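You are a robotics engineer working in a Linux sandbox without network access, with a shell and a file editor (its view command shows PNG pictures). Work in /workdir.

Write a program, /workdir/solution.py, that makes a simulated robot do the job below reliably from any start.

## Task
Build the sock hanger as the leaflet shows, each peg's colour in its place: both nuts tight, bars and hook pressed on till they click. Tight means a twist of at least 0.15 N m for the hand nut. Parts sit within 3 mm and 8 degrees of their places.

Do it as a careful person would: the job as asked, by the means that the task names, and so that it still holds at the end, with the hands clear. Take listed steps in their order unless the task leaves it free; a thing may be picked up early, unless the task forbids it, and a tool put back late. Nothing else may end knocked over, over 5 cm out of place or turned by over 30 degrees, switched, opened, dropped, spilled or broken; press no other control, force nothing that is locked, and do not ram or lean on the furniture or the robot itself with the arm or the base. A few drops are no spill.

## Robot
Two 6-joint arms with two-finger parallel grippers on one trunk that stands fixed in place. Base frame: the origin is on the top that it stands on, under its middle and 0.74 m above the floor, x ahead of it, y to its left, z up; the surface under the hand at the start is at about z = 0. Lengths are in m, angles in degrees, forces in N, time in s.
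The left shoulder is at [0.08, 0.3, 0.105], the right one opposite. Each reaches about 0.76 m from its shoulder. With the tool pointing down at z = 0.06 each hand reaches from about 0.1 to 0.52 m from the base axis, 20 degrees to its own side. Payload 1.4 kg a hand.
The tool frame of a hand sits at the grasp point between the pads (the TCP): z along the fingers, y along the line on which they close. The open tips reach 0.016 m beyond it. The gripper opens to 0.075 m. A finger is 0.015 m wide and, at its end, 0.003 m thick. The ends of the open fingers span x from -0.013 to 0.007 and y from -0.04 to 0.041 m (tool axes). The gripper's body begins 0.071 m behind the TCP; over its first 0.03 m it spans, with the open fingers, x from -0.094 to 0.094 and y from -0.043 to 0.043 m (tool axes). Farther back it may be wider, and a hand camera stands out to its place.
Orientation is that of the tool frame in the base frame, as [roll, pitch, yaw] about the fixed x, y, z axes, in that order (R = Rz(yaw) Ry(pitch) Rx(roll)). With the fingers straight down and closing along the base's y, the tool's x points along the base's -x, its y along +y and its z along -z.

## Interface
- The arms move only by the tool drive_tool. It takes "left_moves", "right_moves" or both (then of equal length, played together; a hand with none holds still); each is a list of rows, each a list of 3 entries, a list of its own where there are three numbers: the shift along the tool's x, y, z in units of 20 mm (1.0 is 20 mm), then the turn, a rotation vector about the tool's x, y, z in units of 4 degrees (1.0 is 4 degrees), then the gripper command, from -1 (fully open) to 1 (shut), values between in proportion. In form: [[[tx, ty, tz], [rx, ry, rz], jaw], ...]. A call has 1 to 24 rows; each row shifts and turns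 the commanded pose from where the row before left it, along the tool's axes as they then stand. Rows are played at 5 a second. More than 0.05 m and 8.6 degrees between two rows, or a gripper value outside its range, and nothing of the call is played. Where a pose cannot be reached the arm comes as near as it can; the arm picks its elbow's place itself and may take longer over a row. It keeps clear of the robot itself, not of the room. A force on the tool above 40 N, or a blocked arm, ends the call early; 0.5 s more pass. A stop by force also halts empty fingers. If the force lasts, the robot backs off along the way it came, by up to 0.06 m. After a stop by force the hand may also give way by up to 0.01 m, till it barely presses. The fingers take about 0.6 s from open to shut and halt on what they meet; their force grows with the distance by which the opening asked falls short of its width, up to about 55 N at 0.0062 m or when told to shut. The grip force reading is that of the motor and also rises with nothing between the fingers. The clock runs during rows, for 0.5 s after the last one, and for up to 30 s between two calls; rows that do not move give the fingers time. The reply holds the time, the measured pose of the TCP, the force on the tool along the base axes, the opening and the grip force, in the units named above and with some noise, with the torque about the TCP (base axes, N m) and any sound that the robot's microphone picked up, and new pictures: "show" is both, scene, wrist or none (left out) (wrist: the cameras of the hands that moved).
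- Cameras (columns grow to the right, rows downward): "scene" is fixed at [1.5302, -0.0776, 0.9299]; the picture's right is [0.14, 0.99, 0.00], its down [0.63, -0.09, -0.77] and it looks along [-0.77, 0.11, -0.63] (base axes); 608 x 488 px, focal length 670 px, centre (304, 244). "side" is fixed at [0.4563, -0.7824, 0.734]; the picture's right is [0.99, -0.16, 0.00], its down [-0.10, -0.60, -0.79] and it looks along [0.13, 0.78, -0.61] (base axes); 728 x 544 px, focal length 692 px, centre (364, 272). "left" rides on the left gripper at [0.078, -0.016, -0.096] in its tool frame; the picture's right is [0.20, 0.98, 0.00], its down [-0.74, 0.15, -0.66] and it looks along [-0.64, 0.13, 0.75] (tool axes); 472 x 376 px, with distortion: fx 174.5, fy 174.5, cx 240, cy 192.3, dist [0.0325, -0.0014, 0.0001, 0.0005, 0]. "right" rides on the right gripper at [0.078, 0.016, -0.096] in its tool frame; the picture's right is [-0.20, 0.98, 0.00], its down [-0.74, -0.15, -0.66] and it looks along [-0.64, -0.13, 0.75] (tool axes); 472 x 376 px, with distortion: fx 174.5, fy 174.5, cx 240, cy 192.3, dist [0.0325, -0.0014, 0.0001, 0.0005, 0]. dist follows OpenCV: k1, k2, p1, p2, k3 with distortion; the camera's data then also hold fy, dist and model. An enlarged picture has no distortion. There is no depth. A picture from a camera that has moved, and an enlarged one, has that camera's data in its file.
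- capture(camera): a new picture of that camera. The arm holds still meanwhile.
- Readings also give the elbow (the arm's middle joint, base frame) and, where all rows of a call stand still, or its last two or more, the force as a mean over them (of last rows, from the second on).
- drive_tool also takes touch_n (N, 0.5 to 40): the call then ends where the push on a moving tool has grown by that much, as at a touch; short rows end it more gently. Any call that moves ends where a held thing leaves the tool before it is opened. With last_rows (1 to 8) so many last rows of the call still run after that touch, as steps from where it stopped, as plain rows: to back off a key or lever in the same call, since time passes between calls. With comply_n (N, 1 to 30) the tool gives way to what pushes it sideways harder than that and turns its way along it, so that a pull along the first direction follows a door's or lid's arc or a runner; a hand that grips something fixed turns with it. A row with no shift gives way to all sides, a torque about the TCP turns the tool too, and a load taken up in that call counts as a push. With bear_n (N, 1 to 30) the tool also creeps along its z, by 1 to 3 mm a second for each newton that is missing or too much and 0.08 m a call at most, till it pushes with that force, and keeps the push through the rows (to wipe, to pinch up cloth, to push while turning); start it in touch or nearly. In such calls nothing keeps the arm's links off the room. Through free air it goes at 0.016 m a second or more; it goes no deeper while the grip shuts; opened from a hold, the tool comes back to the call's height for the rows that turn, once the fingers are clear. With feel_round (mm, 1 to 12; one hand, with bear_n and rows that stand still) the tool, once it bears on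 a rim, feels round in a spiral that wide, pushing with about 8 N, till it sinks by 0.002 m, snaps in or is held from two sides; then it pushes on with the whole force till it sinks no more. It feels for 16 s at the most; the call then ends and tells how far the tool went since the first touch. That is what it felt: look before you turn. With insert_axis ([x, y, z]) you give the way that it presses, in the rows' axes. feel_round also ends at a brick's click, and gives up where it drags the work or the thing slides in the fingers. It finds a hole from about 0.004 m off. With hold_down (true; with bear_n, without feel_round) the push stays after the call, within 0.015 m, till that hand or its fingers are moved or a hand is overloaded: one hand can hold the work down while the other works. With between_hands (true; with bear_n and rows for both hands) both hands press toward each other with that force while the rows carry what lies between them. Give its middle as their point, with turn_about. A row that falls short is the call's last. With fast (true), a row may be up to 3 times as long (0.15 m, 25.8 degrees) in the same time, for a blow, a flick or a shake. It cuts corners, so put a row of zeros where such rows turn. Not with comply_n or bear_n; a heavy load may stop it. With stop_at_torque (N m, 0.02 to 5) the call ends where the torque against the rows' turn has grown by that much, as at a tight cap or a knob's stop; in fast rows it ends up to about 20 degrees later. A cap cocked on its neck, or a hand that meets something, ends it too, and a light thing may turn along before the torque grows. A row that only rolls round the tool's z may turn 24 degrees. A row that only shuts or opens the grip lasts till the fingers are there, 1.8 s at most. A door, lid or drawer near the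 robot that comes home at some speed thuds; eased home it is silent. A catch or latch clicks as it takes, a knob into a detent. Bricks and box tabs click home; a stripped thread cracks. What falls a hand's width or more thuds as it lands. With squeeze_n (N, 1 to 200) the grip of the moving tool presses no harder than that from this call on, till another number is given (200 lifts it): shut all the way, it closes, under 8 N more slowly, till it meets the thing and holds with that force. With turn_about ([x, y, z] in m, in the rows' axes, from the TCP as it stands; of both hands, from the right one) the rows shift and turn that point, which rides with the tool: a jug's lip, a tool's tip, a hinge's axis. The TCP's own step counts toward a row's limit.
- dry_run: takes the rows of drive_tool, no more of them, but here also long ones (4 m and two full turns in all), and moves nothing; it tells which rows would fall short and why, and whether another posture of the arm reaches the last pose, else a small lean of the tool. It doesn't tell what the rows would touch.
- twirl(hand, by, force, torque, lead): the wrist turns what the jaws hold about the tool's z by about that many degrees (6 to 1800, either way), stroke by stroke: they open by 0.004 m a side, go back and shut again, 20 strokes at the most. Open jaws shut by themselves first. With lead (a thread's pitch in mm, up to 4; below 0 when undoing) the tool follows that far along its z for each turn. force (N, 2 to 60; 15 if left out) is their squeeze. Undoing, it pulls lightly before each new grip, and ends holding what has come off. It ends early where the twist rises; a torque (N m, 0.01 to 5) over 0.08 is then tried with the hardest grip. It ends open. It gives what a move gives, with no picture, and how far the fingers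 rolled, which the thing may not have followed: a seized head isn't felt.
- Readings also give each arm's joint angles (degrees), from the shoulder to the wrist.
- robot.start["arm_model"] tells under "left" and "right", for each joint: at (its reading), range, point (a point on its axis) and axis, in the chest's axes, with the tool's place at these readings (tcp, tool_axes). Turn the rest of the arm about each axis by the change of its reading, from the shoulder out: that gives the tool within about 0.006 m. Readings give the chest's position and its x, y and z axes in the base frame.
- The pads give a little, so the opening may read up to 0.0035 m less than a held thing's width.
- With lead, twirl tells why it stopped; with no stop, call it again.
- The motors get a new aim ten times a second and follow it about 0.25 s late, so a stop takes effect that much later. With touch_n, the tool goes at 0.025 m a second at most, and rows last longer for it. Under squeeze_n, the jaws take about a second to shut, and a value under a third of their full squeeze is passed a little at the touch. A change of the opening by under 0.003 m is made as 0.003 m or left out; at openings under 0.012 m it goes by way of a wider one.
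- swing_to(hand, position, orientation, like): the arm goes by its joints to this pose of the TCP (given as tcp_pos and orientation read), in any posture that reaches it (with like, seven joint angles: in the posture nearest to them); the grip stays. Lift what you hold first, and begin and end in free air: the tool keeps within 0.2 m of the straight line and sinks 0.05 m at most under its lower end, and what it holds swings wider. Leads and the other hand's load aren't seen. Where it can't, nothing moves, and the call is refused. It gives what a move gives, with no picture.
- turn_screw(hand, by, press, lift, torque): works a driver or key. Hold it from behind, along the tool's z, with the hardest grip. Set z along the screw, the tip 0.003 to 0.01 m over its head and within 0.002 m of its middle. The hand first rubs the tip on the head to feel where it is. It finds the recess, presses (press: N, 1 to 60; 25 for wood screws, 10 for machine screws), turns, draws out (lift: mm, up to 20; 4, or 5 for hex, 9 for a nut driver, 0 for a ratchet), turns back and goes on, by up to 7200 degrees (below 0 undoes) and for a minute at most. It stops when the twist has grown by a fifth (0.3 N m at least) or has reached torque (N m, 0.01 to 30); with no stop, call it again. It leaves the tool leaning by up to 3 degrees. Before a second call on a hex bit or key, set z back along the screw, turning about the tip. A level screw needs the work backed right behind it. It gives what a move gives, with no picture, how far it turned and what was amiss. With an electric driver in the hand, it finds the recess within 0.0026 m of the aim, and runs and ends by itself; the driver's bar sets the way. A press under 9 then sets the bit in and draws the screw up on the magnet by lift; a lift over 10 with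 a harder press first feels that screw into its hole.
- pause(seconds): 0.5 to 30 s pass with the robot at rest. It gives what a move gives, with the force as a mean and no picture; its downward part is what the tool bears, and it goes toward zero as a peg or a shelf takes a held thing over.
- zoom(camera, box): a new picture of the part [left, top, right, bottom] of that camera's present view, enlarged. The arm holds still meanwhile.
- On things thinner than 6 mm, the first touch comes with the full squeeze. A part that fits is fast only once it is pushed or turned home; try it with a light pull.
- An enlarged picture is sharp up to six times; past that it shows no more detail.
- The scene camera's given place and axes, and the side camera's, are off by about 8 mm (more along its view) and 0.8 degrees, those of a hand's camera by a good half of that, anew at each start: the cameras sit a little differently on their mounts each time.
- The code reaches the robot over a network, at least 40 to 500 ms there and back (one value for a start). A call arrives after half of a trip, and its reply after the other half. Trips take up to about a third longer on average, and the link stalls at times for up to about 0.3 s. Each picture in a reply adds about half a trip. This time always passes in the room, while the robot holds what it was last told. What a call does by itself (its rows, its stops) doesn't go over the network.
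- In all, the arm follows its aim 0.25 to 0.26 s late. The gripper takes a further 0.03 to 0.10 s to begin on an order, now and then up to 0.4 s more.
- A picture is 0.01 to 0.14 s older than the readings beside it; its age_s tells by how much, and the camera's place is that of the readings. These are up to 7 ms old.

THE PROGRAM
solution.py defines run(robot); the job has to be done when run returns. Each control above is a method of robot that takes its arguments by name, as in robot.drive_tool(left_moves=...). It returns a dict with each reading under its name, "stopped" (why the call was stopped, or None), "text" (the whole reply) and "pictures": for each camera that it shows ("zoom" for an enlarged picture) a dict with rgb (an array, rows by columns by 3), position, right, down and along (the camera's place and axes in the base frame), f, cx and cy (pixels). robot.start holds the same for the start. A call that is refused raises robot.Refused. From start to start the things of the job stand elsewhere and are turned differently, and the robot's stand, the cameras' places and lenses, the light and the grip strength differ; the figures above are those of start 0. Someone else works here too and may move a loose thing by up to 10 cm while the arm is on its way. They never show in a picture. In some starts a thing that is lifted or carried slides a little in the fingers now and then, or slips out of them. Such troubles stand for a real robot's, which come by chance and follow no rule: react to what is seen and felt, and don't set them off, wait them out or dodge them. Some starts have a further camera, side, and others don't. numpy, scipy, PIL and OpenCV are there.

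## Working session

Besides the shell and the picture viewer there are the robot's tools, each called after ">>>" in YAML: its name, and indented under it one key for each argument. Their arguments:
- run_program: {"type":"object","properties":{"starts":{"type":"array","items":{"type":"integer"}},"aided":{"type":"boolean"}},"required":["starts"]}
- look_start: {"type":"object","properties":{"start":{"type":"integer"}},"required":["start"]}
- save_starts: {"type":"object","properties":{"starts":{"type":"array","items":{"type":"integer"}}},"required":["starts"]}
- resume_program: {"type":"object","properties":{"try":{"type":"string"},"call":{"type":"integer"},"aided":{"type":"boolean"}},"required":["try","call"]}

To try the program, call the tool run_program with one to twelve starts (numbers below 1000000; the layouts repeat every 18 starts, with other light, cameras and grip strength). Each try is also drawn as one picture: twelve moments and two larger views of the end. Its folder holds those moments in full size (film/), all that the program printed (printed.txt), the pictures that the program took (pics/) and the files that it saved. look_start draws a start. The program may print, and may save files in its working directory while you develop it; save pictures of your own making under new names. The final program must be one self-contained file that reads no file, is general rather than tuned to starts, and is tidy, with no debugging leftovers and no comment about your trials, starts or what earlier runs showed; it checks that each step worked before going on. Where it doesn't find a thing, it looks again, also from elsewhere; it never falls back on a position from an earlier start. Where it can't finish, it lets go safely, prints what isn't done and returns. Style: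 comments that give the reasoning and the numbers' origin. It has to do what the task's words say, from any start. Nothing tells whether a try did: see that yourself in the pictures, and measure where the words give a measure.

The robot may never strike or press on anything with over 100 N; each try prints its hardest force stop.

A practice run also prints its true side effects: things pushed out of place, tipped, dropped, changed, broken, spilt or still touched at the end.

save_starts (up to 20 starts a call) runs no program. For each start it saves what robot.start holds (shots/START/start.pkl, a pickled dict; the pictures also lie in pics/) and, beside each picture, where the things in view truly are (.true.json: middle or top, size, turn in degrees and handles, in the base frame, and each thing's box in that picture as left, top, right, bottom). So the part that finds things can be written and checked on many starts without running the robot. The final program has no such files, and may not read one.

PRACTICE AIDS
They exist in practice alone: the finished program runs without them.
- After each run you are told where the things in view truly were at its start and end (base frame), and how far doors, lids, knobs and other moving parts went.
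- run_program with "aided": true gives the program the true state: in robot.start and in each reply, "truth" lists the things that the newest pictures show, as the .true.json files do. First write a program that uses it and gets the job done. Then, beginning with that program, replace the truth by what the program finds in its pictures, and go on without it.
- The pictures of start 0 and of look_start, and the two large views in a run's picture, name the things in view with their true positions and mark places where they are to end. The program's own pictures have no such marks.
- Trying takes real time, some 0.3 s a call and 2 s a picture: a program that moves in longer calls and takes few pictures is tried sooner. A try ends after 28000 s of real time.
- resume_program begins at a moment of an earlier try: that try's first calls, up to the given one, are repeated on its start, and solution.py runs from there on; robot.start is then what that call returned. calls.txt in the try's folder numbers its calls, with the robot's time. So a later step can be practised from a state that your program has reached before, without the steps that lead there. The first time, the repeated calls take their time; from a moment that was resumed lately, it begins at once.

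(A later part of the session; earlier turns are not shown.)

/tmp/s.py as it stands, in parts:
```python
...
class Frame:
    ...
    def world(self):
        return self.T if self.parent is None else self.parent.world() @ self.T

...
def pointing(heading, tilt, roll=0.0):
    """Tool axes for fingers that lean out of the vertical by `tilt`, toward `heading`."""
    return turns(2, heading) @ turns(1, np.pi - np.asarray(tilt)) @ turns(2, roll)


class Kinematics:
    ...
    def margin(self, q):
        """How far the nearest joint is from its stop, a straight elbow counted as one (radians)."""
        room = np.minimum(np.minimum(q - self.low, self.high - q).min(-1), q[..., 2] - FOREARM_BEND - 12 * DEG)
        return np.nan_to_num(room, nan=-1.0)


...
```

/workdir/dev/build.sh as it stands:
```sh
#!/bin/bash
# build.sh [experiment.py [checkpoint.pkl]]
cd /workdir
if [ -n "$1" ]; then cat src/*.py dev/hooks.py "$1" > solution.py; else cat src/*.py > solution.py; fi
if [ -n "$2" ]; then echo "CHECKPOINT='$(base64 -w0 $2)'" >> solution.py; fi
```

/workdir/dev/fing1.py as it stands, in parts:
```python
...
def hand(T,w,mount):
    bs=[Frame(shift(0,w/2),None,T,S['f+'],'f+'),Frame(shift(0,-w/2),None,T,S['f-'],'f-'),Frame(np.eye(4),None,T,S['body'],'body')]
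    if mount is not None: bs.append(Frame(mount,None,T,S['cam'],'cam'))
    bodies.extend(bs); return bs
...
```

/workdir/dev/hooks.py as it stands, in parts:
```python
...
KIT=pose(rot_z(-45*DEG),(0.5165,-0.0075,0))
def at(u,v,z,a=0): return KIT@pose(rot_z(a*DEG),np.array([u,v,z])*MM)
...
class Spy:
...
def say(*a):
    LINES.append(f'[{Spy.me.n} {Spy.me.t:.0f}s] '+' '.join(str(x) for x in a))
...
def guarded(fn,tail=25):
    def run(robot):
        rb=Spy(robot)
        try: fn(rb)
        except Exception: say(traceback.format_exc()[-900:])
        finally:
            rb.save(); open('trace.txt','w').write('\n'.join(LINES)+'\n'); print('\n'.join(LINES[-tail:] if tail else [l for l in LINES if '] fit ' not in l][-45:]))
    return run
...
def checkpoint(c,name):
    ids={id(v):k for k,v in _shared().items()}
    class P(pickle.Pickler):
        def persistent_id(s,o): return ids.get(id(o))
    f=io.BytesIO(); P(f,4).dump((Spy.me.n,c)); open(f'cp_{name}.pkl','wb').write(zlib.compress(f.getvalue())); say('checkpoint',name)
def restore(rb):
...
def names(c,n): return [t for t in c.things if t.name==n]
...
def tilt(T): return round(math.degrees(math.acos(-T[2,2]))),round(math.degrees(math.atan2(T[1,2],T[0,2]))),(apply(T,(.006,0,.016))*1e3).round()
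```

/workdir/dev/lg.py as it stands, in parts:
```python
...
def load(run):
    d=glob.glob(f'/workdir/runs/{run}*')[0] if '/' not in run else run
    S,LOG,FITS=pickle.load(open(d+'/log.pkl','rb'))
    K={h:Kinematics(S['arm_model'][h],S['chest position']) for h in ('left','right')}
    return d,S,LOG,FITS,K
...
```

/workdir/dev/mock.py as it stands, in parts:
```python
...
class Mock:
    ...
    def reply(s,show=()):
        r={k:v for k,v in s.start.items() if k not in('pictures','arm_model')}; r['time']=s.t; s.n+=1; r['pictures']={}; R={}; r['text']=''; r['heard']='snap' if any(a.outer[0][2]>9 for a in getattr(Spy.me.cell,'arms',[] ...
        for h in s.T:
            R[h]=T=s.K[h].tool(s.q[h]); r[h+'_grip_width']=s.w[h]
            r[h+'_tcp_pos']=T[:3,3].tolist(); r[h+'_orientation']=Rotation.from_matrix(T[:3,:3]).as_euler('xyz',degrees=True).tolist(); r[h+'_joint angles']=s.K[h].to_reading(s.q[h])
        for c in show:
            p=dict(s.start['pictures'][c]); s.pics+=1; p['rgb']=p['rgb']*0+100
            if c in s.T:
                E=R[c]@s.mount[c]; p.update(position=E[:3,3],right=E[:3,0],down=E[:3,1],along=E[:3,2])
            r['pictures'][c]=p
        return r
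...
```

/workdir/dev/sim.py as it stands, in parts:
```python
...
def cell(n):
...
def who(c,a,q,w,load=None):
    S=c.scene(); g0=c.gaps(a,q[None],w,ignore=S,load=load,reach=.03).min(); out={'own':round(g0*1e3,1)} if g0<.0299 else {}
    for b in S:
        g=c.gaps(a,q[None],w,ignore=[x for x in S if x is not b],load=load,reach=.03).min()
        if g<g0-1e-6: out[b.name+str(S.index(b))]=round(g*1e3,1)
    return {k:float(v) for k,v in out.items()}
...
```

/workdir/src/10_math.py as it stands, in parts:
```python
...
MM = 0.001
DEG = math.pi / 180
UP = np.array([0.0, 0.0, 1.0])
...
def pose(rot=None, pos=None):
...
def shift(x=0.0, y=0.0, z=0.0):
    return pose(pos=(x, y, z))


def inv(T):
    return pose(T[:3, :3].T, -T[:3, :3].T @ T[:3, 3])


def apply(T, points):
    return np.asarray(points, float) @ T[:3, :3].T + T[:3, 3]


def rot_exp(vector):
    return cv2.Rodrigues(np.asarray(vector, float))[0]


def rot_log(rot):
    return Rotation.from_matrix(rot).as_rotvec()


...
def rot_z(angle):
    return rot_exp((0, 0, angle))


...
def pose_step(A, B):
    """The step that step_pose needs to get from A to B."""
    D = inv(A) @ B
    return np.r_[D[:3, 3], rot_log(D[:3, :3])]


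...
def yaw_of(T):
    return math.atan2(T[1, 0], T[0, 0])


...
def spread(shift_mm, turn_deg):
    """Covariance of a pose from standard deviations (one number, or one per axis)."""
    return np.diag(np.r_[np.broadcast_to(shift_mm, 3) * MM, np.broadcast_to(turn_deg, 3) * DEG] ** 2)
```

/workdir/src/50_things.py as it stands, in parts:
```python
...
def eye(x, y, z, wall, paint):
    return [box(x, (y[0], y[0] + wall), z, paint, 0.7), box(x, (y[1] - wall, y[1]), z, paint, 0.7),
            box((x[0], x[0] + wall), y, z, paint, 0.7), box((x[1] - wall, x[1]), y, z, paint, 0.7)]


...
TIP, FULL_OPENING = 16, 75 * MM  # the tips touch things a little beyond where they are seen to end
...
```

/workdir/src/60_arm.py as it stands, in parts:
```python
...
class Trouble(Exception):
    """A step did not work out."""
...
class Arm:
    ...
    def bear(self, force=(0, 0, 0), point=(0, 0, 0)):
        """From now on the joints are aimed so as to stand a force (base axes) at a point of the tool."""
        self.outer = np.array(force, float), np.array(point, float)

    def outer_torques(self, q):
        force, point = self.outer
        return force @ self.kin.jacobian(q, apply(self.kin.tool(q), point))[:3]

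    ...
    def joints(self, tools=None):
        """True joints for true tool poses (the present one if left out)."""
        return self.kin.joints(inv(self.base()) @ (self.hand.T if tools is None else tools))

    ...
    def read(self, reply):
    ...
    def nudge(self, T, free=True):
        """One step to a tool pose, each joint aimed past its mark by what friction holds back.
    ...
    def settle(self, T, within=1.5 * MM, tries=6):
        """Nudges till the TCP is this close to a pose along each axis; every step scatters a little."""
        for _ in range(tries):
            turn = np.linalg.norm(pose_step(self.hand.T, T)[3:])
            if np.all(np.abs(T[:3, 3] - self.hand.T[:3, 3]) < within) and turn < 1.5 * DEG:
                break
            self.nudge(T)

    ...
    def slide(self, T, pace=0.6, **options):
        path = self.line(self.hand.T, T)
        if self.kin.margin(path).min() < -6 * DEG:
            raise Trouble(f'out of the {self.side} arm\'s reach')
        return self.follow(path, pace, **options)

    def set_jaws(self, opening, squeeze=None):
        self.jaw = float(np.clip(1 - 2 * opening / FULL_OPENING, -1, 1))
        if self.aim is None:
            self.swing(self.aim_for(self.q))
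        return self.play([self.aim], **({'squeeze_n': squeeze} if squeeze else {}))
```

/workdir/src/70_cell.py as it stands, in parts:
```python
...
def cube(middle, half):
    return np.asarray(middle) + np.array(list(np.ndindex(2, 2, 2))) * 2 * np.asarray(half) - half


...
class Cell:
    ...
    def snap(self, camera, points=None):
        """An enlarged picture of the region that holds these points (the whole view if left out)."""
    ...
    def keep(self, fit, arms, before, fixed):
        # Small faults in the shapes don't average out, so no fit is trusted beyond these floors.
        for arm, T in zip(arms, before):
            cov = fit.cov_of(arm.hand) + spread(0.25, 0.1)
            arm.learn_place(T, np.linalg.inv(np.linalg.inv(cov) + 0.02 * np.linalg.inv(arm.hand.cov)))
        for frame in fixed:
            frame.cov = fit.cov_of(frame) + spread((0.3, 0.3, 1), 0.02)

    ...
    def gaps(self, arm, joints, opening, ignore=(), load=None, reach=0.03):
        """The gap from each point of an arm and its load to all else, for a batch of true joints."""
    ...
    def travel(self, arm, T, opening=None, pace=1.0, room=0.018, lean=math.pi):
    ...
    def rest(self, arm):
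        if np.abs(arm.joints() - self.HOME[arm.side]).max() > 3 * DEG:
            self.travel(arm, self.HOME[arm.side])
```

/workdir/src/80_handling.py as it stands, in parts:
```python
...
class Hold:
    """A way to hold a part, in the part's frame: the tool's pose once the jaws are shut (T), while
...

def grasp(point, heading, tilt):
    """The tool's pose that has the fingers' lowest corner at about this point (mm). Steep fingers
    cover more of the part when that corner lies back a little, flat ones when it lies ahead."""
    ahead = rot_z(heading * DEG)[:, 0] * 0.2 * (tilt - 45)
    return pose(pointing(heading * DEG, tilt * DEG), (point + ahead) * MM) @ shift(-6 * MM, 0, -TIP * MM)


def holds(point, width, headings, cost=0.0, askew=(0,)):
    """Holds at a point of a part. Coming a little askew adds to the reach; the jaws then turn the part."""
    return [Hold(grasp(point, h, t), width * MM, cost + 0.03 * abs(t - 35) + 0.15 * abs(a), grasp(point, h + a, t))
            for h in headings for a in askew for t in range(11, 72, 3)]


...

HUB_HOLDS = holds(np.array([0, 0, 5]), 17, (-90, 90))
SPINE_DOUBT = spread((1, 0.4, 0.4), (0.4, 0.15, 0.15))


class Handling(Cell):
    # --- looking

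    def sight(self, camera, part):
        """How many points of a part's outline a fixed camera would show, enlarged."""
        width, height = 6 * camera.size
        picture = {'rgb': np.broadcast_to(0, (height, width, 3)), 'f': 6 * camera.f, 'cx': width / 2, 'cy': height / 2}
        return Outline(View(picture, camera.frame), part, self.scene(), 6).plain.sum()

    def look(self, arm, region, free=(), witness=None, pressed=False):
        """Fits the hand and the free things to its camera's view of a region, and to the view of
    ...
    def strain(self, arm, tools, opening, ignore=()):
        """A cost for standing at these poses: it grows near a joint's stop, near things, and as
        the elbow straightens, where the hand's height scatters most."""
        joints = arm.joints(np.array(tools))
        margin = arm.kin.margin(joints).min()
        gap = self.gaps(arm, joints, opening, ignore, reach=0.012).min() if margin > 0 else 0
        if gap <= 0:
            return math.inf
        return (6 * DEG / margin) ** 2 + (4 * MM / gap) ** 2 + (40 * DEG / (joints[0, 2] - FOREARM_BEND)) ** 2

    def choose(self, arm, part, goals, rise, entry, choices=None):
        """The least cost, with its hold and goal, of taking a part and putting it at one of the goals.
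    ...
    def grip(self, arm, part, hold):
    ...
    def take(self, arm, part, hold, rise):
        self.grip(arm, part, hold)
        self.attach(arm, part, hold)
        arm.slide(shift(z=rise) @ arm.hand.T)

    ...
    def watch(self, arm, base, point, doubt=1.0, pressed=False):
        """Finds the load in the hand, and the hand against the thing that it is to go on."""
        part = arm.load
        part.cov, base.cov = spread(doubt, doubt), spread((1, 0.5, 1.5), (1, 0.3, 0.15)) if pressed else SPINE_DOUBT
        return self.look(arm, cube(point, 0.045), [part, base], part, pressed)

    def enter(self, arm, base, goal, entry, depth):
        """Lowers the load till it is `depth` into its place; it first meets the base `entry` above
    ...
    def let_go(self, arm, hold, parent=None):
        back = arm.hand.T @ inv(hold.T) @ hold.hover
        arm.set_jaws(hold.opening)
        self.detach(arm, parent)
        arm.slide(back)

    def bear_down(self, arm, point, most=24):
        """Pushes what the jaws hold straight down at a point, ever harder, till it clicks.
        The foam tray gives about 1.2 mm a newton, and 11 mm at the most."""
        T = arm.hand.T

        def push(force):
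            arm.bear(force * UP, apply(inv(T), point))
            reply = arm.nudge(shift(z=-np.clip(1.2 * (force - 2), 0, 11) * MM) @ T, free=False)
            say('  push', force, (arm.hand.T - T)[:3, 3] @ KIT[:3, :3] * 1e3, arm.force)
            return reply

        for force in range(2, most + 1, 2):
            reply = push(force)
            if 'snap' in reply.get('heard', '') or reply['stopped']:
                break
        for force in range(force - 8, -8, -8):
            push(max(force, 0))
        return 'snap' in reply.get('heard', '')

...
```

View /workdir/view/a.png

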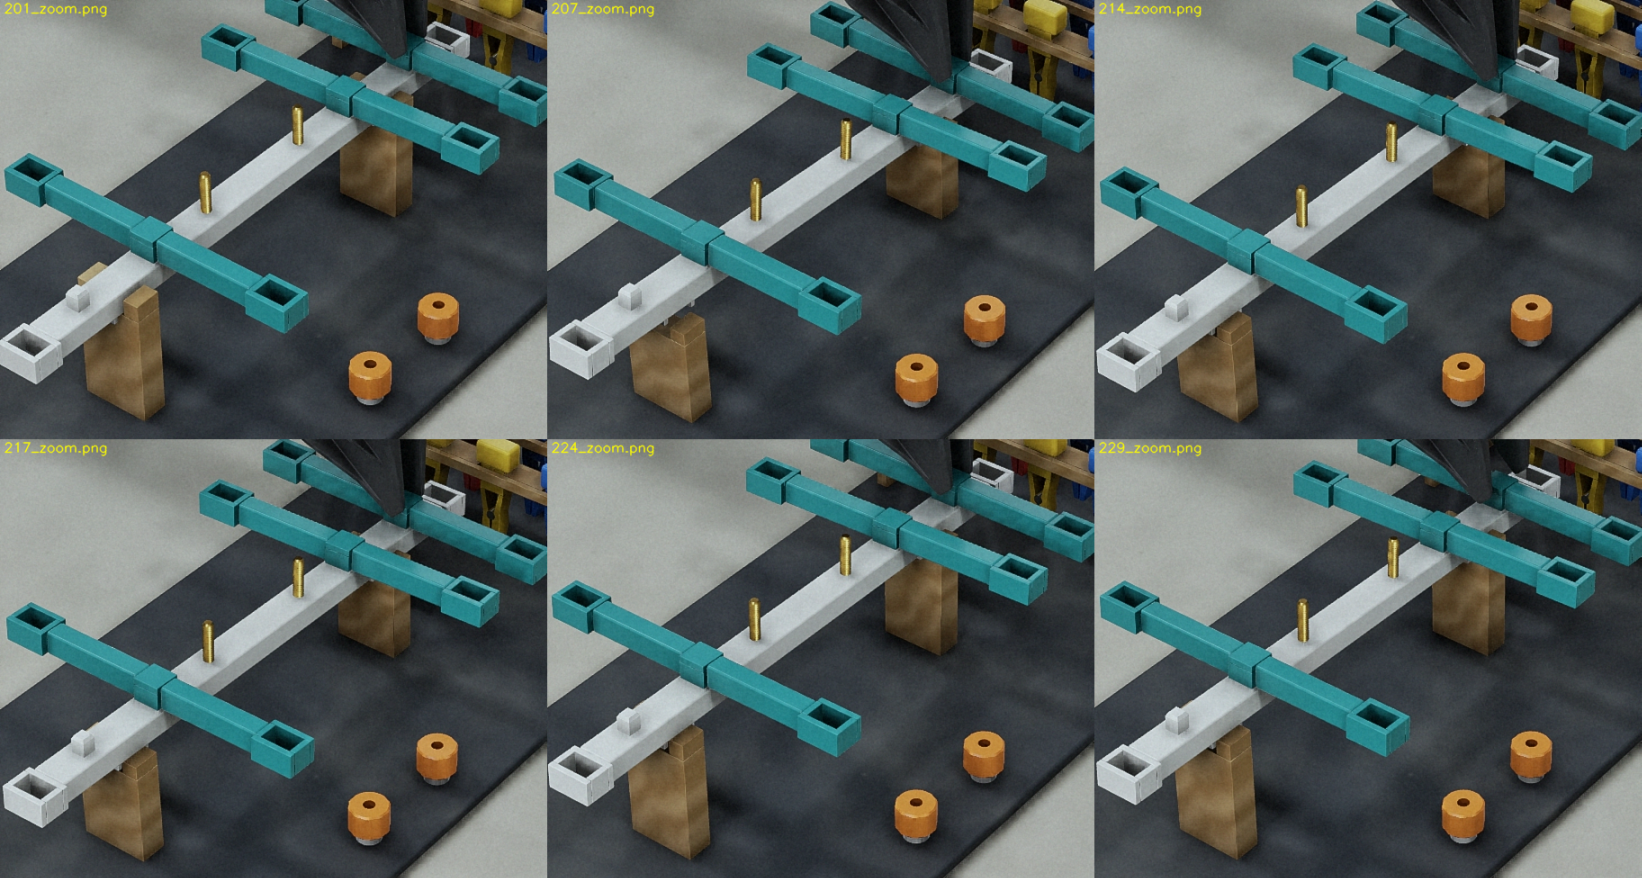

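```bash
cd /workdir
python3 - <<'E'
s=open('src/80_handling.py').read()
a=s.index("    def bear_down(")
s=s[:a].rstrip()+'''

    # --- pressing

    def touch(self, arm, part, point):
        """Sets the shut fingertips on a point (mm) of a part, as steeply as the arm can."""
        middle = apply(part.world(), point * MM) - arm.kin.base
        toward = (math.atan2(middle[1], middle[0]) - yaw_of(part.world())) / DEG
        choices = [Hold(fingertip(point, toward + turn, tilt), 0, 0.15 * tilt + 0.02 * abs(turn))
                   for turn in range(-24, 25, 8) for tilt in range(5, 70, 3)]
        hold = self.choose(arm, part, [part.world()], 0, 0, choices)[1]
        self.travel(arm, part.world() @ hold.hover, 0.0)
        for height in (6 * MM, 3 * MM):
            self.spine.cov = SPINE_DOUBT
            self.look(arm, cube(apply(part.world(), point * MM), 0.06), [self.spine]).keep()
            arm.settle(shift(z=height) @ part.world() @ hold.T, tries=3)
        say('  touch', tilt(part.world() @ hold.T), (arm.hand.T - part.world() @ hold.T)[:3, 3] @ KIT[:3, :3] * 1e3)
        return Push(arm, part.world() @ hold.T, apply(inv(hold.T), point * MM), part.world() @ hold.hover)
'''
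s=s.replace('''class Handling(Cell):''','''class Push:
    """An arm that pushes straight down with a point of its tool, from the pose T of the first touch."""

    # The foam tray gives way at about 3 N, by 8 mm, and little more after that.
    FORCES, SINKING = (0, 1.5, 3.5, 24), np.array([0, 3, 8, 10]) * MM

    def __init__(self, arm, T, point, clear):
        self.arm, self.T, self.point, self.clear, self.force, self.snapped = arm, T, point, clear, 0.0, False

    def to(self, force):
        arm, self.force = self.arm, force
        arm.bear(force * UP, self.point)
        reply = arm.nudge(shift(z=-np.interp(force, self.FORCES, self.SINKING)) @ self.T, free=False)
        self.snapped |= 'snap' in reply.get('heard', '')
        say('  push', arm.side, force, (apply(arm.hand.T, self.point) - apply(self.T, self.point)) @ KIT[:3, :3] * 1e3, arm.force, (arm.aim - arm.q) / DEG if arm.aim is not None else None)
        return not reply['stopped'] and np.linalg.norm((apply(arm.hand.T, self.point) - apply(self.T, self.point))[:2]) < 4.5 * MM

    def ease(self, force):
        while self.force > force:
            self.to(max(force, min(self.force - 2, 0.5 * self.force)))

    def end(self):
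        self.ease(0)
        self.arm.slide(self.clear)


class Handling(Cell):''')
s=s.replace('''def grasp(point, heading, tilt):
    """The tool's pose that has the fingers' lowest corner at about this point (mm). Steep fingers
    cover more of the part when that corner lies back a little, flat ones when it lies ahead."""
    ahead = rot_z(heading * DEG)[:, 0] * 0.2 * (tilt - 45)
    return pose(pointing(heading * DEG, tilt * DEG), (point + ahead) * MM) @ shift(-6 * MM, 0, -TIP * MM)
''','''def fingertip(point, heading, tilt):
    """The tool's pose that has the fingers' lowest corner at this point (mm)."""
    return pose(pointing(heading * DEG, tilt * DEG), point * MM) @ shift(-6 * MM, 0, -TIP * MM)


def grasp(point, heading, tilt):
    """Steep fingers cover more of a part when their corner lies back a little, flat ones when it lies ahead."""
    return fingertip(point + rot_z(heading * DEG)[:, 0] * 0.2 * (tilt - 45), heading, tilt)
''')
s=s.replace("HUB_HOLDS = holds(np.array([0, 0, 5]), 17, (-90, 90))\n","")
s=s.replace("SPINE_DOUBT = spread((1, 0.4, 0.4), (0.4, 0.15, 0.15))","SPINE_DOUBT = spread((0.5, 0.3, 0.4), (0.4, 0.15, 0.1))")
s=s.replace("spread((1, 0.5, 1.5), (1, 0.3, 0.15)) if pressed","spread((0.2, 0.2, 1.5), (1, 0.3, 0.1)) if pressed")
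open('src/80_handling.py','w').write(s)
E
cat > dev/e16.py <<'E'
def main(rb):
    c=restore(rb); L,R=c.arms; sp=c.spine
    for bar,u in zip(names(c,'bar'),(-.135,-.08,.08,.135)):
        G=[shift(u)@pose(rot_z(a)) for a in (0,math.pi)]; W=[sp.world()@g for g in G]
        cost,hold,goal=c.choose(R,bar,W,.015,.03); goal=G[[w is goal for w in W].index(True)]; say('hold',round(cost,1),tilt(hold.reach))
        c.take(R,bar,hold,.015)
        c.enter(R,sp,goal,.01,.007)
        c.let_go(R,hold,sp)
        bar.cov=spread((1,1,3),1.5); sp.cov=SPINE_DOUBT; c.look(R,cube(bar.world()[:3,3],.07),[bar,sp],bar).keep(); say('bar',pose_step(goal,bar.T)*MMD,'spine',pose_step(at(0,0,88),sp.T)*MMD)
        if pose_step(goal,bar.T)[2]>.004: return
    checkpoint(c,'loose')
    B=names(c,'bar'); top=np.array([0,0,14.])
    def ramp(p):
        for f in range(6,23,2):
            if p.snapped or not p.to(f): break
        p.ease(4)
    def down(a,b):
        p=c.touch(a,b,top); p.to(1.5); p.to(4); return p
    r=down(R,B[3]); l=down(L,B[0]); ramp(r); ramp(l); r.end(); l.end()
    r=down(R,B[2]); ramp(r); r.end(); c.rest(R)
    l=down(L,B[1]); ramp(l); l.end()
    for k in c.fixed: c.snap(k,cube(KIT[:3,3]+.07*UP,(.13,.13,.03)))
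    checkpoint(c,'bars')
run=guarded(main,0)
E
sed -i "s/r\['heard'\]='snap' if any(a.outer\[0\]\[2\]>9 for a in getattr(Spy.me.cell,'arms',\[\])) else ''/r.update({'heard':'snap'} if any(a.outer[0][2]>9 for a in getattr(Spy.me.cell,'arms',[])) else {})/" dev/mock.py
dev/build.sh dev/e16.py runs/016_start2/cp_r0.pkl; python3 dev/mock.py 2 | grep -v push | tail -12
```

```text
[110 52s] hold 5.2 (56, 84, array([  0., -83.,   2.]))
[115 59s]   grip [-0.06  0.02  0.01]
[123 64s]   over [-0.03 -0.01  7.99] aside [0. 0.]
[126 66s]   peck [-0.01 -0.02 -7.01] seen [-0.01 -0.02 -7.01] [0.   0.01 0.  ] base [0. 0. 0. 0. 0. 0.] [0.4 0.2 0.6]
[130 69s] bar [-0.01 -0.02  2.99  0.    0.01  0.  ] spine [0. 0. 0. 0. 0. 0.]
[130 69s] checkpoint loose
[135 74s]   touch (44, 20, array([ 612., -103.,  105.])) [ 0.07 -0.03  3.02]
[142 80s]   touch (17, -30, array([421.,  88., 106.])) [ 0.35 -0.22  1.84]
[159 97s]   touch (41, 25, array([573., -64., 105.])) [ 0.05 -0.02  3.01]
[173 114s]   touch (23, -32, array([460.,  49., 105.])) [ 0.15 -0.21  2.24]
[182 122s] checkpoint bars
mock ok: calls 132 pictures 50 time 122 cpu 4.7
```

>>> resume_program:
  try: "016_start2"
  call: 50

```text
start 2: the program ran to its end; ended at 243 s after 191 calls; force stops 0; side effects: none; picture: runs/025_start2/film.png
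truly, at the start (base frame, m): hanging peg middle [0.387, 0.187, 0.055], turned 135.0 degrees; hanging peg middle [0.29, 0.089, 0.055], turned 135.0 degrees; hanging peg middle [0.324, 0.185, 0.055], turned 135.0 degrees; hanging peg middle [0.42, 0.219, 0.055], turned 135.0 degrees; hanging peg middle [0.322, 0.122, 0.055], turned 135.0 degrees; hanging peg middle [0.356, 0.218, 0.055], turned 135.0 degrees; hanging peg middle [0.259, 0.12, 0.055], turned 135.0 degrees; hanging peg middle [0.355, 0.154, 0.055], turned 135.0 degrees; hanging peg middle [0.389, 0.25, 0.055], turned 135.0 degrees; hanging peg middle [0.291, 0.153, 0.055], turned 135.0 degrees; hanger post middle [0.318, 0.269, 0.038], turned -135.0 degrees; cross bar middle [0.761, -0.252, 0.027], turned 135.0 degrees; cross bar middle [0.732, -0.223, 0.027], turned 135.0 degrees; cross bar middle [0.703, -0.194, 0.027], turned 135.0 degrees; cross bar middle [0.674, -0.165, 0.027], turned 135.0 degrees; hand nut middle [0.608, 0.042, 0.019], turned 135.0 degrees
truly, at the end (base frame, m): hanging peg middle [0.388, 0.186, 0.055], turned 135.0 degrees; hanging peg middle [0.29, 0.089, 0.055], turned 135.0 degrees; hanging peg middle [0.324, 0.185, 0.055], turned 135.0 degrees; hanging peg middle [0.42, 0.219, 0.055], turned 135.0 degrees; hanging peg middle [0.323, 0.121, 0.055], turned 135.0 degrees; hanging peg middle [0.357, 0.217, 0.055], turned 135.0 degrees; hanging peg middle [0.259, 0.12, 0.055], turned 135.0 degrees; hanging peg middle [0.355, 0.154, 0.055], turned 135.0 degrees; hanging peg middle [0.389, 0.25, 0.055], turned 135.0 degrees; hanging peg middle [0.292, 0.152, 0.055], turned 135.0 degrees; hanger post middle [0.318, 0.269, 0.038], turned -135.0 degrees; cross bar middle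 [0.612, -0.103, 0.096], turned 135.0 degrees; cross bar middle [0.573, -0.064, 0.095], turned 133.0 degrees; cross bar middle [0.46, 0.049, 0.096], turned 135.0 degrees; cross bar middle [0.421, 0.088, 0.095], turned 135.0 degrees; hand nut middle [0.608, 0.042, 0.019], turned 135.0 degrees
nap'}
[199 202s]   push left 10 [-0.52 -0.56 -6.01] [ 1.5 -0.1 13.6] [0.   3.54 2.68 0.78 0.13 0.23]
[200 203s]   push left 5.0 [-1.51 -0.2  -7.04] [-5.2  2.4  3.7] [-0.21  2.05  0.56  0.02 -0.13  0.12]
[201 204s]   push left 4 [-1.44 -0.2  -6.96] [-4.7  4.3  2.4] [-0.27  1.52  0.7  -0.45 -0.05 -0.29]
[202 204s]   push right 2 [ -1.49  -3.86 -10.9 ] [-1.8  0.3 -2.2] [-0.14 -0.24 -0.88  1.78 -0.23  0.35]
[203 205s]   push right 0 [ 0.77  0.1  -0.52] [-1.7  0.2 -0.1] [-0.04 -0.16 -0.68  0.48 -0.34 -0.41]
[205 208s]   push left 2 [-1.45 -0.28  3.66] [-1.3  1.9  3.2] [-0.24  1.17  0.47 -0.05 -0.03 -0.23]
[206 208s]   push left 0 [-1.88 -0.39  3.4 ] [-0.9 -0.2  0.6] [-0.02  1.02 -0.59  0.1   0.16 -0.26]
[213 215s]   touch (41, 27, array([574., -64., 102.])) [0.9  0.11 2.8 ]
[214 216s]   push right 1.5 [-0.2  -0.87 -2.5 ] [-0.1 -1.3  1.2] [ 0.32 -0.38  0.57  0.44 -0.16  0.07]
[215 216s]   push right 4 [ 0.26 -0.   -2.2 ] [ 0.5 -0.2 11.2] [0.15 3.02 1.33 2.38 0.26 0.13]
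[216 217s]   push right 6 [ 0.37  0.36 -1.03] [1.5 0.7 9.9] [0.1  3.73 1.77 4.65 0.06 0.05]
[217 218s]   push right 8 [ 1.18  0.7  -0.87] [-3.  -1.2 11.8] [ 0.17  4.5   2.78  5.65  0.45 -0.02]
[218 219s]   push right 10 [ 0.9   0.61 -1.15] [-2.1 -1.4 12. ] [0.11 5.27 3.31 7.51 0.31 0.05]
[219 220s] EXTRA {'heard': 'snap'}
[219 220s]   push right 12 [-1.03 -4.58 -6.94] [-2.3 -1.1 16.3] [ 0.02  5.7   4.01  6.82  0.39 -0.08]
[220 221s]   push right 6.0 [-1.86 -5.82 -2.95] [-9.6 -4.7  6.5] [0.1  3.99 1.67 1.98 0.09 0.49]
[221 222s]   push right 4 [-1.9  -5.87 -2.9 ] [-8.9 -4.   5.7] [ 0.11  3.11  1.28  0.37 -0.1   0.46]
[222 223s]   push right 2 [-1.74 -5.12 -2.56] [-7.8 -3.3  0.3] [ 0.12  2.2  -0.32 -0.29 -0.13  0.1 ]
[223 224s]   push right 0 [-0.15  0.08  3.91] [-1.6 -0.2  0.2] [ 0.12  1.28 -0.78 -0.45 -0.15  0.1 ]
[232 236s]   touch (24, -31, array([460.,  49., 103.])) [ 0.02 -0.09  3.71]
[233 237s]   push left 1.5 [-3.37 -1.01 -2.77] [ 4.4 -5.2  4. ] [ 0.03 -0.71  1.12 -0.9   0.18 -0.11]
[234 238s]   push left 4 [-7.   -1.62 -9.48] [ 5.4 -3.4  6. ] [0.13 0.56 0.7  0.2  0.27 0.29]
[235 238s]   push left 6 [ -6.28  -1.54 -11.23] [ 1.2 -0.4  6.8] [0.11 2.48 0.56 0.72 0.25 0.02]
[236 239s]   push left 4 [-6.13 -1.02 -9.97] [-2.5  1.1  2.8] [ 0.11 -0.    0.45 -0.34  0.04 -0.32]
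[237 240s]   push left 2 [-5.19 -1.67 -5.7 ] [-2.6  1.4  0.1] [-0.02 -0.39 -0.36 -0.66  0.36 -0.28]
[238 241s]   push left 0 [ 1.41 -0.2   2.75] [-4.1  1.6 -0.9] [ 0.05  0.73 -0.27 -0.01 -0.3  -0.19]
[241 243s] checkpoint bars
```

```bash
cd /workdir; grep -v "\] fit " runs/025_start2/trace.txt | head -72 | cut -c1-150 | grep -v -E "grip|hold|over"
```

```text
[67 89s]   peck [ 0.61 -0.03 -7.56] seen [ 0.27 -0.11 -8.28] [-0.33  2.79 -0.02] base [-0.03  0.    0.03 -0.14  0.02  0.03] [-0.1 -0.2  1. ]
[71 92s] bar [-0.48  0.05  0.82 -0.31  2.53 -0.15] spine [0.44 0.02 0.23 0.26 0.05 0.05]
[89 110s]   peck [ 2.33  2.08 -0.32] seen [2.81 1.85 0.49] [ 0.8   1.12 -0.37] base [-0.1   0.   -0.92  0.22 -0.01  0.07] [ 0.8 -0.8  1.9]
[93 113s]   peck [-1.59  1.17  0.16] seen [-1.13  0.79  0.62] [ 1.53 -0.5  -0.28] base [-0.03  0.02 -0.96 -0.04  0.    0.07] [-2.8 -1.6  1.9]
[97 115s]   peck [-1.27  1.29 -0.21] seen [-0.54  0.92 -0.13] [ 1.31 -0.81  0.  ] base [-0.04  0.01 -0.5  -0.01  0.02  0.06] [ 0.  -2.8  2. ]
[101 118s]   peck [-0.04  0.29 -1.33] seen [ 0.45  0.08 -1.61] [ 1.36 -0.69 -0.3 ] base [-0.03  0.01 -0.03  0.09  0.02  0.09] [ 1.  -0.5  1.6]
[107 121s]   peck [-1.19  0.52 -0.4 ] seen [ 0.6  -0.14 -0.55] [ 0.92 -1.31  0.18] base [-0.02 -0.02 -0.74 -0.01 -0.01  0.09] [ 0.5 -0.9  1.9]
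[111 123s]   peck [-1.01  0.48 -1.33] seen [ 0.68  0.12 -2.56] [ 1.09 -1.36 -0.29] base [ 0.01  0.    0.09 -0.08  0.01  0.06] [-1.8 -2.1  0.8]
[115 126s] bar [-0.31  0.13  1.27 -0.15  2.58  0.12] spine [-0.19 -0.11  0.11  0.25  0.02  0.09]
[133 144s]   peck [-0.15 -0.19 -7.74] seen [ 0.17  0.05 -7.91] [-0.33  0.09 -0.1 ] base [-0.09  0.03 -0.47  0.09  0.01 -0.02] [1.1 1.  2. ]
[137 147s] bar [-0.29  0.25  1.19 -0.28  2.28 -3.17] spine [-0.26 -0.17  0.26  0.32  0.11  0.05]
[153 162s]   peck [-1.47  0.71 -4.1 ] seen [ 0.51  0.79 -1.33] [ 0.08 -0.26  0.46] base [-0.09  0.03 -1.03  0.06  0.19  0.05] [-4.1  0.3  0.4]
[157 164s]   peck [ 1.58  0.82 -1.33] seen [3.13 0.7  0.28] [ 0.43 -1.05  0.27] base [-0.05  0.02 -1.36  0.05  0.19  0.06] [-3.   0.3  0.7]
[161 167s]   peck [-1.55  1.26 -3.4 ] seen [ 0.37  0.53 -2.52] [ 0.33 -0.66  0.19] base [-0.06  0.05 -0.26  0.05  0.2   0.1 ] [-0.4 -0.9  1.7]
[165 170s] bar [ 0.36  0.14  1.41 -0.24  1.82  0.16] spine [-0.42 -0.05  0.13  0.29  0.08  0.14]
[165 170s] checkpoint loose
[173 178s]   touch (47, 21, array([ 612., -103.,  103.])) [ 0.18 -1.14  2.18]
[174 179s]   push right 1.5 [ 0.78 -0.3  -4.79] [1.6 0.6 3.4] [0.33 1.3  0.68 0.68 0.44 0.16]
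[175 180s]   push right 4 [-0.13 -1.13 -8.92] [5.  2.  4.8] [ 0.14  0.4   1.73  2.18 -0.05  0.53]
[182 187s]   touch (15, -27, array([421.,  88.,  99.])) [0.68 0.21 2.55]
[183 188s]   push left 1.5 [-2.04  0.   -4.25] [-2.5  0.2 -0.1] [ 0.15 -0.47  0.46 -0.36  0.24  0.27]
[184 189s]   push left 4 [-1.32 -0.38 -5.74] [ 3.8 -2.1 10.4] [-0.28  1.57  1.81 -0.62 -0.12 -0.03]
[185 190s]   push right 6 [ -1.1   -2.8  -11.84] [-3.8 -1.2  3.1] [ 0.14  1.44  1.51  4.15 -0.04  0.16]
[186 190s]   push right 8 [ -0.46  -2.09 -12.39] [-3.6 -2.2  7.7] [-0.02  3.96  1.41  5.85 -0.04  0.03]
[187 191s]   push right 10 [ -0.55  -2.35 -11.45] [1.8 0.6 7.4] [0.14 2.96 2.02 7.36 0.01 0.04]
[188 192s]   push right 12 [ -0.26  -1.81 -11.45] [ 2.7  1.7 12.6] [0.08 4.68 3.01 9.21 0.04 0.24]
[189 193s]   push right 14 [ -0.68  -2.59 -12.37] [-1.3 -0.5 11.9] [ 0.11  5.34  3.46 10.72  0.19 -0.51]
[190 194s]   push right 16 [ -0.35  -2.33 -11.58] [ 4.5  1.5 14. ] [-0.21  5.5   4.35 12.49  0.08 -0.21]
[191 195s]   push right 18 [ -0.06  -1.65 -12.4 ] [-2.8 -0.8 17.2] [-0.19  7.74  4.79 13.97  0.31 -0.15]
[192 196s]   push right 20 [ -0.47  -2.38 -13.77] [ 3.   2.  18.1] [-0.16  6.83  5.62 15.46  0.51 -0.1 ]
[193 197s]   push right 22 [  0.02  -1.67 -12.69] [-2.2  0.  18.1] [-0.11  7.62  5.37 17.12  0.75 -0.17]
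[194 198s]   push right 11.0 [ -0.02  -2.95 -12.22] [-1.3  0.2  6.4] [-0.02  3.42  2.08  8.37  0.01 -0.21]
[195 198s]   push right 5.5 [ -1.21  -2.83 -12.41] [-6.  -3.3  1.8] [ 0.27  2.12  0.51  3.7  -0.09 -0.43]
[196 199s]   push right 4 [ -1.2   -2.79 -12.51] [-6.3 -1.3  0.1] [-0.18  1.44  0.16  2.34 -0.12 -0.24]
[197 200s]   push left 6 [-0.8  -0.55 -5.98] [-1.6  1.7  8. ] [-0.24  2.43  1.79  0.21 -0.04 -0.3 ]
[198 201s]   push left 8 [-0.46 -0.62 -5.73] [-0.8  0.3 10.2] [ 0.08  2.99  2.26  0.52  0.07 -0.19]
[199 202s] EXTRA {'heard': 'snap'}
[199 202s]   push left 10 [-0.52 -0.56 -6.01] [ 1.5 -0.1 13.6] [0.   3.54 2.68 0.78 0.13 0.23]
[200 203s]   push left 5.0 [-1.51 -0.2  -7.04] [-5.2  2.4  3.7] [-0.21  2.05  0.56  0.02 -0.13  0.12]
[201 204s]   push left 4 [-1.44 -0.2  -6.96] [-4.7  4.3  2.4] [-0.27  1.52  0.7  -0.45 -0.05 -0.29]
[202 204s]   push right 2 [ -1.49  -3.86 -10.9 ] [-1.8  0.3 -2.2] [-0.14 -0.24 -0.88  1.78 -0.23  0.35]
[203 205s]   push right 0 [ 0.77  0.1  -0.52] [-1.7  0.2 -0.1] [-0.04 -0.16 -0.68  0.48 -0.34 -0.41]
[205 208s]   push left 2 [-1.45 -0.28  3.66] [-1.3  1.9  3.2] [-0.24  1.17  0.47 -0.05 -0.03 -0.23]
[206 208s]   push left 0 [-1.88 -0.39  3.4 ] [-0.9 -0.2  0.6] [-0.02  1.02 -0.59  0.1   0.16 -0.26]
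[213 215s]   touch (41, 27, array([574., -64., 102.])) [0.9  0.11 2.8 ]
[214 216s]   push right 1.5 [-0.2  -0.87 -2.5 ] [-0.1 -1.3  1.2] [ 0.32 -0.38  0.57  0.44 -0.16  0.07]
[215 216s]   push right 4 [ 0.26 -0.   -2.2 ] [ 0.5 -0.2 11.2] [0.15 3.02 1.33 2.38 0.26 0.13]
[216 217s]   push right 6 [ 0.37  0.36 -1.03] [1.5 0.7 9.9] [0.1  3.73 1.77 4.65 0.06 0.05]
[217 218s]   push right 8 [ 1.18  0.7  -0.87] [-3.  -1.2 11.8] [ 0.17  4.5   2.78  5.65  0.45 -0.02]
[218 219s]   push right 10 [ 0.9   0.61 -1.15] [-2.1 -1.4 12. ] [0.11 5.27 3.31 7.51 0.31 0.05]
[219 220s] EXTRA {'heard': 'snap'}
[219 220s]   push right 12 [-1.03 -4.58 -6.94] [-2.3 -1.1 16.3] [ 0.02  5.7   4.01  6.82  0.39 -0.08]
[220 221s]   push right 6.0 [-1.86 -5.82 -2.95] [-9.6 -4.7  6.5] [0.1  3.99 1.67 1.98 0.09 0.49]
```

```bash
cd /workdir
python3 - <<'E'
s=open('src/80_handling.py').read()
a=s.index("    # --- pressing")
s=s[:a]+'''    # --- pressing

    def press(self, pushes):
        """Pushes each part home till it snaps. Meanwhile the others bear down a little as counterweights."""
        for force in (1.5, 4):
            for push in pushes:
                push.to(force)
        for push in pushes:
            push.home()
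        for force in (1.5, 0):
            for push in pushes:
                push.to(force)
        return all(push.snapped for push in pushes)
'''
a=s.index("class Push:"); b=s.index("class Handling(")
s=s[:a]+'''class Push:
    """An arm that pushes what it grips straight down, at a point."""

    SINKING = 8 * MM  # the foam tray mostly gives way by this much at about 3 N, and then is firm
    WIND = 20 * DEG  # a joint that is aimed 23 degrees past its place counts as blocked

    def __init__(self, arm, point):
        self.arm, self.start, self.point = arm, shift(*point), apply(inv(arm.hand.T), point)
        self.tool, self.force, self.snapped = inv(self.start) @ arm.hand.T, 0.0, False
        arm.bear(UP, self.point)
        self.most = min(28, self.WIND / np.abs(arm.outer_torques(arm.q) / arm.STIFFNESS).max())
        arm.bear()

    def sunk(self):
        return self.start[2, 3] - apply(self.arm.hand.T, self.point)[2]

    def to(self, force, rock=(0, 0, 0)):
        arm = self.arm
        sinking = np.clip(self.sunk(), 0, 2 * self.SINKING) if self.force > 3 < force else min(force / 4, 1) * self.SINKING
        self.force = min(force, self.most)
        arm.bear(self.force * UP, self.point)
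        reply = arm.nudge(shift(z=-sinking) @ self.start @ pose(rot_exp(rock)) @ self.tool, free=False)
        self.snapped |= 'snap' in reply.get('heard', '')
        say('  push', arm.side, round(self.force, 1), (apply(arm.hand.T, self.point) - self.start[:3, 3]) @ KIT[:3, :3] * 1e3, rot_log((arm.hand.T @ inv(self.tool))[:3, :3]) @ KIT[:3, :3] / DEG, arm.force, (arm.aim - arm.q) / DEG if arm.aim is not None else None)
        if reply['stopped']:
            raise Trouble(f'the {arm.side} arm was stopped while pressing')

    def home(self):
        """The least twist on a push fit makes it bind, so the hand rocks round as the force grows."""
        for step in range(24):
            if not self.snapped:
                self.to(min(7 + 3 * step, 11 + step), rot_z(2.4 * step)[:, 0] * 2 * DEG)
        while self.force > 4:
            self.to(max(4, self.force - 8))


'''+s[b:]
s=s.replace("SPINE_DOUBT = ","HUB_HOLDS = [Hold(grasp(np.array([0, 0, 5]), heading, tilt), 17 * MM, 0.05 * abs(tilt))\n             for heading in (-90, 90) for tilt in range(-12, 66, 3)]\nSPINE_DOUBT = ")
open('src/80_handling.py','w').write(s)
E
cat > dev/e17.py <<'E'
def main(rb):
    c=restore(rb); L,R=c.arms; sp=c.spine; B=names(c,'bar')
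    for team in ([(R,B[3]),(L,B[0])],[(R,B[2])],[(R,B[1])]):
        H=[]
        for a in c.arms:
            if a not in dict(team): c.rest(a)
        for a,bar in team:
            cost,hold,_=c.choose(a,bar,[bar.world()],0,0,HUB_HOLDS); say('hold',round(cost,1),tilt(hold.reach),a.joints(bar.world()@hold.T)/DEG)
            c.grip(a,bar,hold); H.append(hold)
        c.press([Push(a,apply(bar.world(),(0,0,.005))) for a,bar in team])
        for (a,bar),hold in zip(team,H): a.set_jaws(hold.opening)
        for (a,bar),hold in zip(team,H): a.slide(bar.world()@hold.hover)
        for a,bar in team:
            bar.cov=spread((1,1,1.5),1.5); sp.cov=SPINE_DOUBT; c.look(a,cube(bar.world()[:3,3],.07),[bar,sp],bar).keep(); say('bar',pose_step(np.eye(4),bar.T)*MMD,'spine',pose_step(at(0,0,88),sp.T)*MMD)
    checkpoint(c,'bars')
run=guarded(main,0)
E
sed -i "s/\[-45:\]/[-12:]/" dev/hooks.py
cat > dev/tr.sh <<'E'
#!/bin/bash
# tr.sh RUN [grep -v pattern] : trace without fit lines
grep -v "\] fit " /workdir/runs/$1*/trace.txt | grep -v -E "${2:-zzzz}" | cut -c1-${3:-170}
E
chmod +x dev/tr.sh; dev/build.sh dev/e17.py runs/025_start2/cp_loose.pkl; python3 dev/mock.py 2 >/dev/null; grep -v -E "push|fit" /tmp/trace.txt
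```

```text
[165 0s] hold 4.6 (57, 90, array([0., 2., 5.])) [ 12.06  36.2   76.82  15.4  -28.16 -17.87]
[172 6s]   grip [0.36 0.96 1.39]
[173 7s] hold 22.8 (45, 90, array([0., 0., 5.])) [-44.82  31.66  72.3   78.38 -44.72 -89.04]
[178 13s]   grip [ 0.29 -0.33 -0.89]
[185 20s] EXTRA {'heard': 'snap'}
[188 23s] EXTRA {'heard': 'snap'}
[199 33s] bar [135.36   0.14   1.41  -0.24   1.82   0.16] spine [-0.42 -0.05  0.13  0.29  0.08  0.14]
[201 33s] bar [-135.48    0.05    0.82   -0.31    2.53   -0.15] spine [-0.42 -0.05  0.13  0.29  0.08  0.14]
[202 37s] hold 4.4 (48, 90, array([0., 1., 5.])) [ 19.6   34.52  73.92  26.57 -17.81 -13.4 ]
[207 41s]   grip [0.23 0.64 0.73]
[212 46s] EXTRA {'heard': 'snap'}
[219 51s] bar [79.71  0.25  1.19 -0.28  2.28 -3.17] spine [-0.42 -0.05  0.13  0.29  0.08  0.14]
[219 51s] hold 3.9 (39, 90, array([-0., -1.,  5.])) [38.64 31.19 74.54 35.76 -6.24 -3.03]
[224 57s]   grip [0.02 0.46 0.61]
[229 62s] EXTRA {'heard': 'snap'}
[236 67s] bar [-80.31   0.13   1.27  -0.15   2.58   0.12] spine [-0.42 -0.05  0.13  0.29  0.08  0.14]
[236 67s] checkpoint bars
```

```bash
cd /workdir; cat > /tmp/a.py <<'E'
exec(open('/workdir/dev/sim.py').read())
c=cell(2); L,R=c.arms; B=[t for t in c.things if t.name=='bar']
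for b,u in zip(B,(-135,-80,80,135)): b.T=at(u,0,89)
for h in (-90,90):
  for t in range(-12,66,6):
    T=B[0].T@grasp(np.array([0,0,5]),h,t); q=L.joints(T)
    if np.isfinite(q).all(): print(h,t,q/DEG,round(L.kin.margin(q)/DEG,1),who(c,L,q,.031))
E
python3 /tmp/a.py; python3 -c "
import pickle;print(pickle.load(open('/workdir/shots/2/start.pkl','rb'))['arm_model']['left']['range'])"
```

```text
-90 -12 [-40.78  30.24  72.88  75.99 -11.97  94.32] 12.0 {'tray0': 9.7, 'spine1': 3.7, 'bar2': 7.0, 'bar3': 22.2}
-90 -6 [-38.42  30.78  70.2   78.33  -5.96  96.62] 9.7 {'tray0': 9.6, 'spine1': 4.9, 'bar2': 7.0, 'bar3': 26.1}
-90 0 [-35.98  31.75  67.28  80.97   0.    99.02] 7.0 {'tray0': 10.0, 'spine1': 6.0, 'bar2': 7.0, 'bar3': 28.0}
-90 6 [-33.49  33.18  64.08  83.94   5.88 101.57] 4.1 {'tray0': 10.0, 'spine1': 6.0, 'bar2': 7.0, 'bar3': 28.0}
-90 12 [-31.01  35.07  60.59  87.28  11.64 104.29] 0.7 {'tray0': 10.0, 'spine1': 6.0, 'bar2': 7.0, 'bar3': 28.0}
-90 18 [-28.56  37.45  56.74  91.06  17.24 107.24] -3.1 {'tray0': 10.0, 'spine1': 6.0, 'bar2': 7.0, 'bar3': 28.0}
-90 24 [-26.18  40.36  52.44  95.37  22.64 110.45] -7.4 {'tray0': 10.0, 'spine1': 6.0, 'bar2': 7.0, 'bar3': 27.3}
-90 30 [-23.91  43.87  47.53 100.33  27.81 114.  ] -12.3 {'tray0': 10.0, 'spine1': 6.0, 'bar2': 7.0, 'bar3': 25.4}
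-90 36 [-21.77  48.1   41.74 106.15  32.69 117.95] -18.2 {'tray0': 10.0, 'spine1': 6.0, 'bar2': 7.0, 'bar3': 23.0}
-90 42 [-19.78  53.4   34.34 113.25  37.25 122.36] -25.2 {'tray0': 10.0, 'spine1': 6.0, 'bar2': 7.0, 'bar3': 20.4}
-90 48 [-17.96  61.44  21.91 123.44  41.44 127.34] -35.4 {'tray0': 10.0, 'spine1': 6.0, 'bar2': 7.0, 'bar3': 21.3}
90 -12 [-20.96  43.22  51.82  89.91  10.95 -65.48] -1.9 {'tray0': 9.7, 'spine1': 3.7, 'bar2': 7.0, 'bar3': 22.2}
90 -6 [-22.97  40.26  54.93  87.06   5.56 -67.86] 0.9 {'tray0': 9.6, 'spine1': 4.9, 'bar2': 7.0, 'bar3': 26.1}
90 0 [-25.14  37.64  57.86  84.5   -0.   -70.14] 3.5 {'tray0': 10.0, 'spine1': 6.0, 'bar2': 7.0, 'bar3': 28.0}
90 6 [-27.44  35.36  60.61  82.21  -5.72 -72.35] 5.8 {'tray0': 10.0, 'spine1': 6.0, 'bar2': 7.0, 'bar3': 28.0}
90 12 [-29.85  33.43  63.21  80.18 -11.58 -74.52] 7.8 {'tray0': 10.0, 'spine1': 6.0, 'bar2': 7.0, 'bar3': 28.0}
90 18 [-32.32  31.86  65.66  78.4  -17.55 -76.69] 9.6 {'tray0': 10.0, 'spine1': 6.0, 'bar2': 7.0, 'bar3': 28.0}
90 24 [-34.84  30.67  67.95  76.88 -23.6  -78.9 ] 11.1 {'tray0': 10.0, 'spine1': 6.0, 'bar2': 7.0, 'bar3': 27.3}
90 30 [-37.35  29.88  70.07  75.65 -29.71 -81.18] 12.4 {'tray0': 10.0, 'spine1': 6.0, 'bar2': 7.0, 'bar3': 25.4}
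90 36 [-39.81  29.5   72.    74.74 -35.83 -83.6 ] 13.3 {'tray0': 10.0, 'spine1': 6.0, 'bar2': 7.0, 'bar3': 23.0}
90 42 [-42.19  29.56  73.7   74.21 -41.94 -86.23] 13.8 {'tray0': 10.0, 'spine1': 6.0, 'bar2': 7.0, 'bar3': 20.4}
90 48 [-44.45  30.08  75.13  74.19 -48.   -89.18] 13.8 {'tray0': 10.0, 'spine1': 6.0, 'bar2': 7.0, 'bar3': 21.3}
90 54 [-46.56  31.1   76.19  74.85 -53.97 -92.65] 13.1 {'tray0': 10.0, 'spine1': 6.0, 'bar2': 7.0, 'bar3': 19.1}
90 60 [-48.47  32.72  76.75  76.52 -59.82 -96.92] 11.5 {'tray0': 10.0, 'spine1': 6.0, 'bar2': 7.0, 'bar3': 18.4}
[[-148.0, 173.0], [-88.0, 118.0], [0.0, 0.0], [2.0, 175.0], [-88.0, 88.0], [2.0, 178.0], [-118.0, 118.0]]
```

```bash
cd /workdir; python3 - <<'E'
s=open('src/80_handling.py').read()
s=s.replace('''        margin = arm.kin.margin(joints).min()
        gap = self.gaps(arm, joints, opening, ignore, reach=0.012).min() if margin > 0 else 0
        if gap <= 0:
            return math.inf
''','''        margins = arm.kin.margin(joints)
        gap = self.gaps(arm, joints, opening, ignore, reach=0.012).min() if margins.min() > 0 else 0
        if gap <= 0:
            return math.inf
        margin = min(margins[0], margins.min() + 4 * DEG)
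''')
s=s.replace('''"""A cost for standing at these poses: it grows near a joint's stop, near things, and as
        the elbow straightens, where the hand's height scatters most."""''','''"""A cost for working at the first of these poses and passing the others: it grows near a
        joint's stop, near things, and as the elbow straightens, where the hand's height scatters most."""''')
s=s.replace("17 * MM, 0.05 * abs(tilt))","17 * MM, 0.12 * abs(tilt))")
open('src/80_handling.py','w').write(s)
E
dev/build.sh dev/e17.py runs/025_start2/cp_loose.pkl; python3 dev/mock.py 2 >/dev/null; grep -E "hold|Trace" /tmp/trace.txt
```

```text
[165 0s] hold 8.3 (51, 90, array([0., 1., 5.])) [ 12.92  40.2   66.07  28.23 -25.56 -20.11]
[175 10s] hold 8.9 (36, 90, array([-0., -2.,  5.])) [-41.31  31.38  69.88  78.73 -35.8  -84.83]
[204 39s] hold 7.6 (42, 90, array([-0., -1.,  5.])) [ 20.26  40.01  61.59  39.35 -15.91 -14.66]
[222 54s] hold 6.5 (33, 90, array([-0., -2.,  5.])) [38.82 37.55 61.83 48.12 -5.79 -3.51]
```

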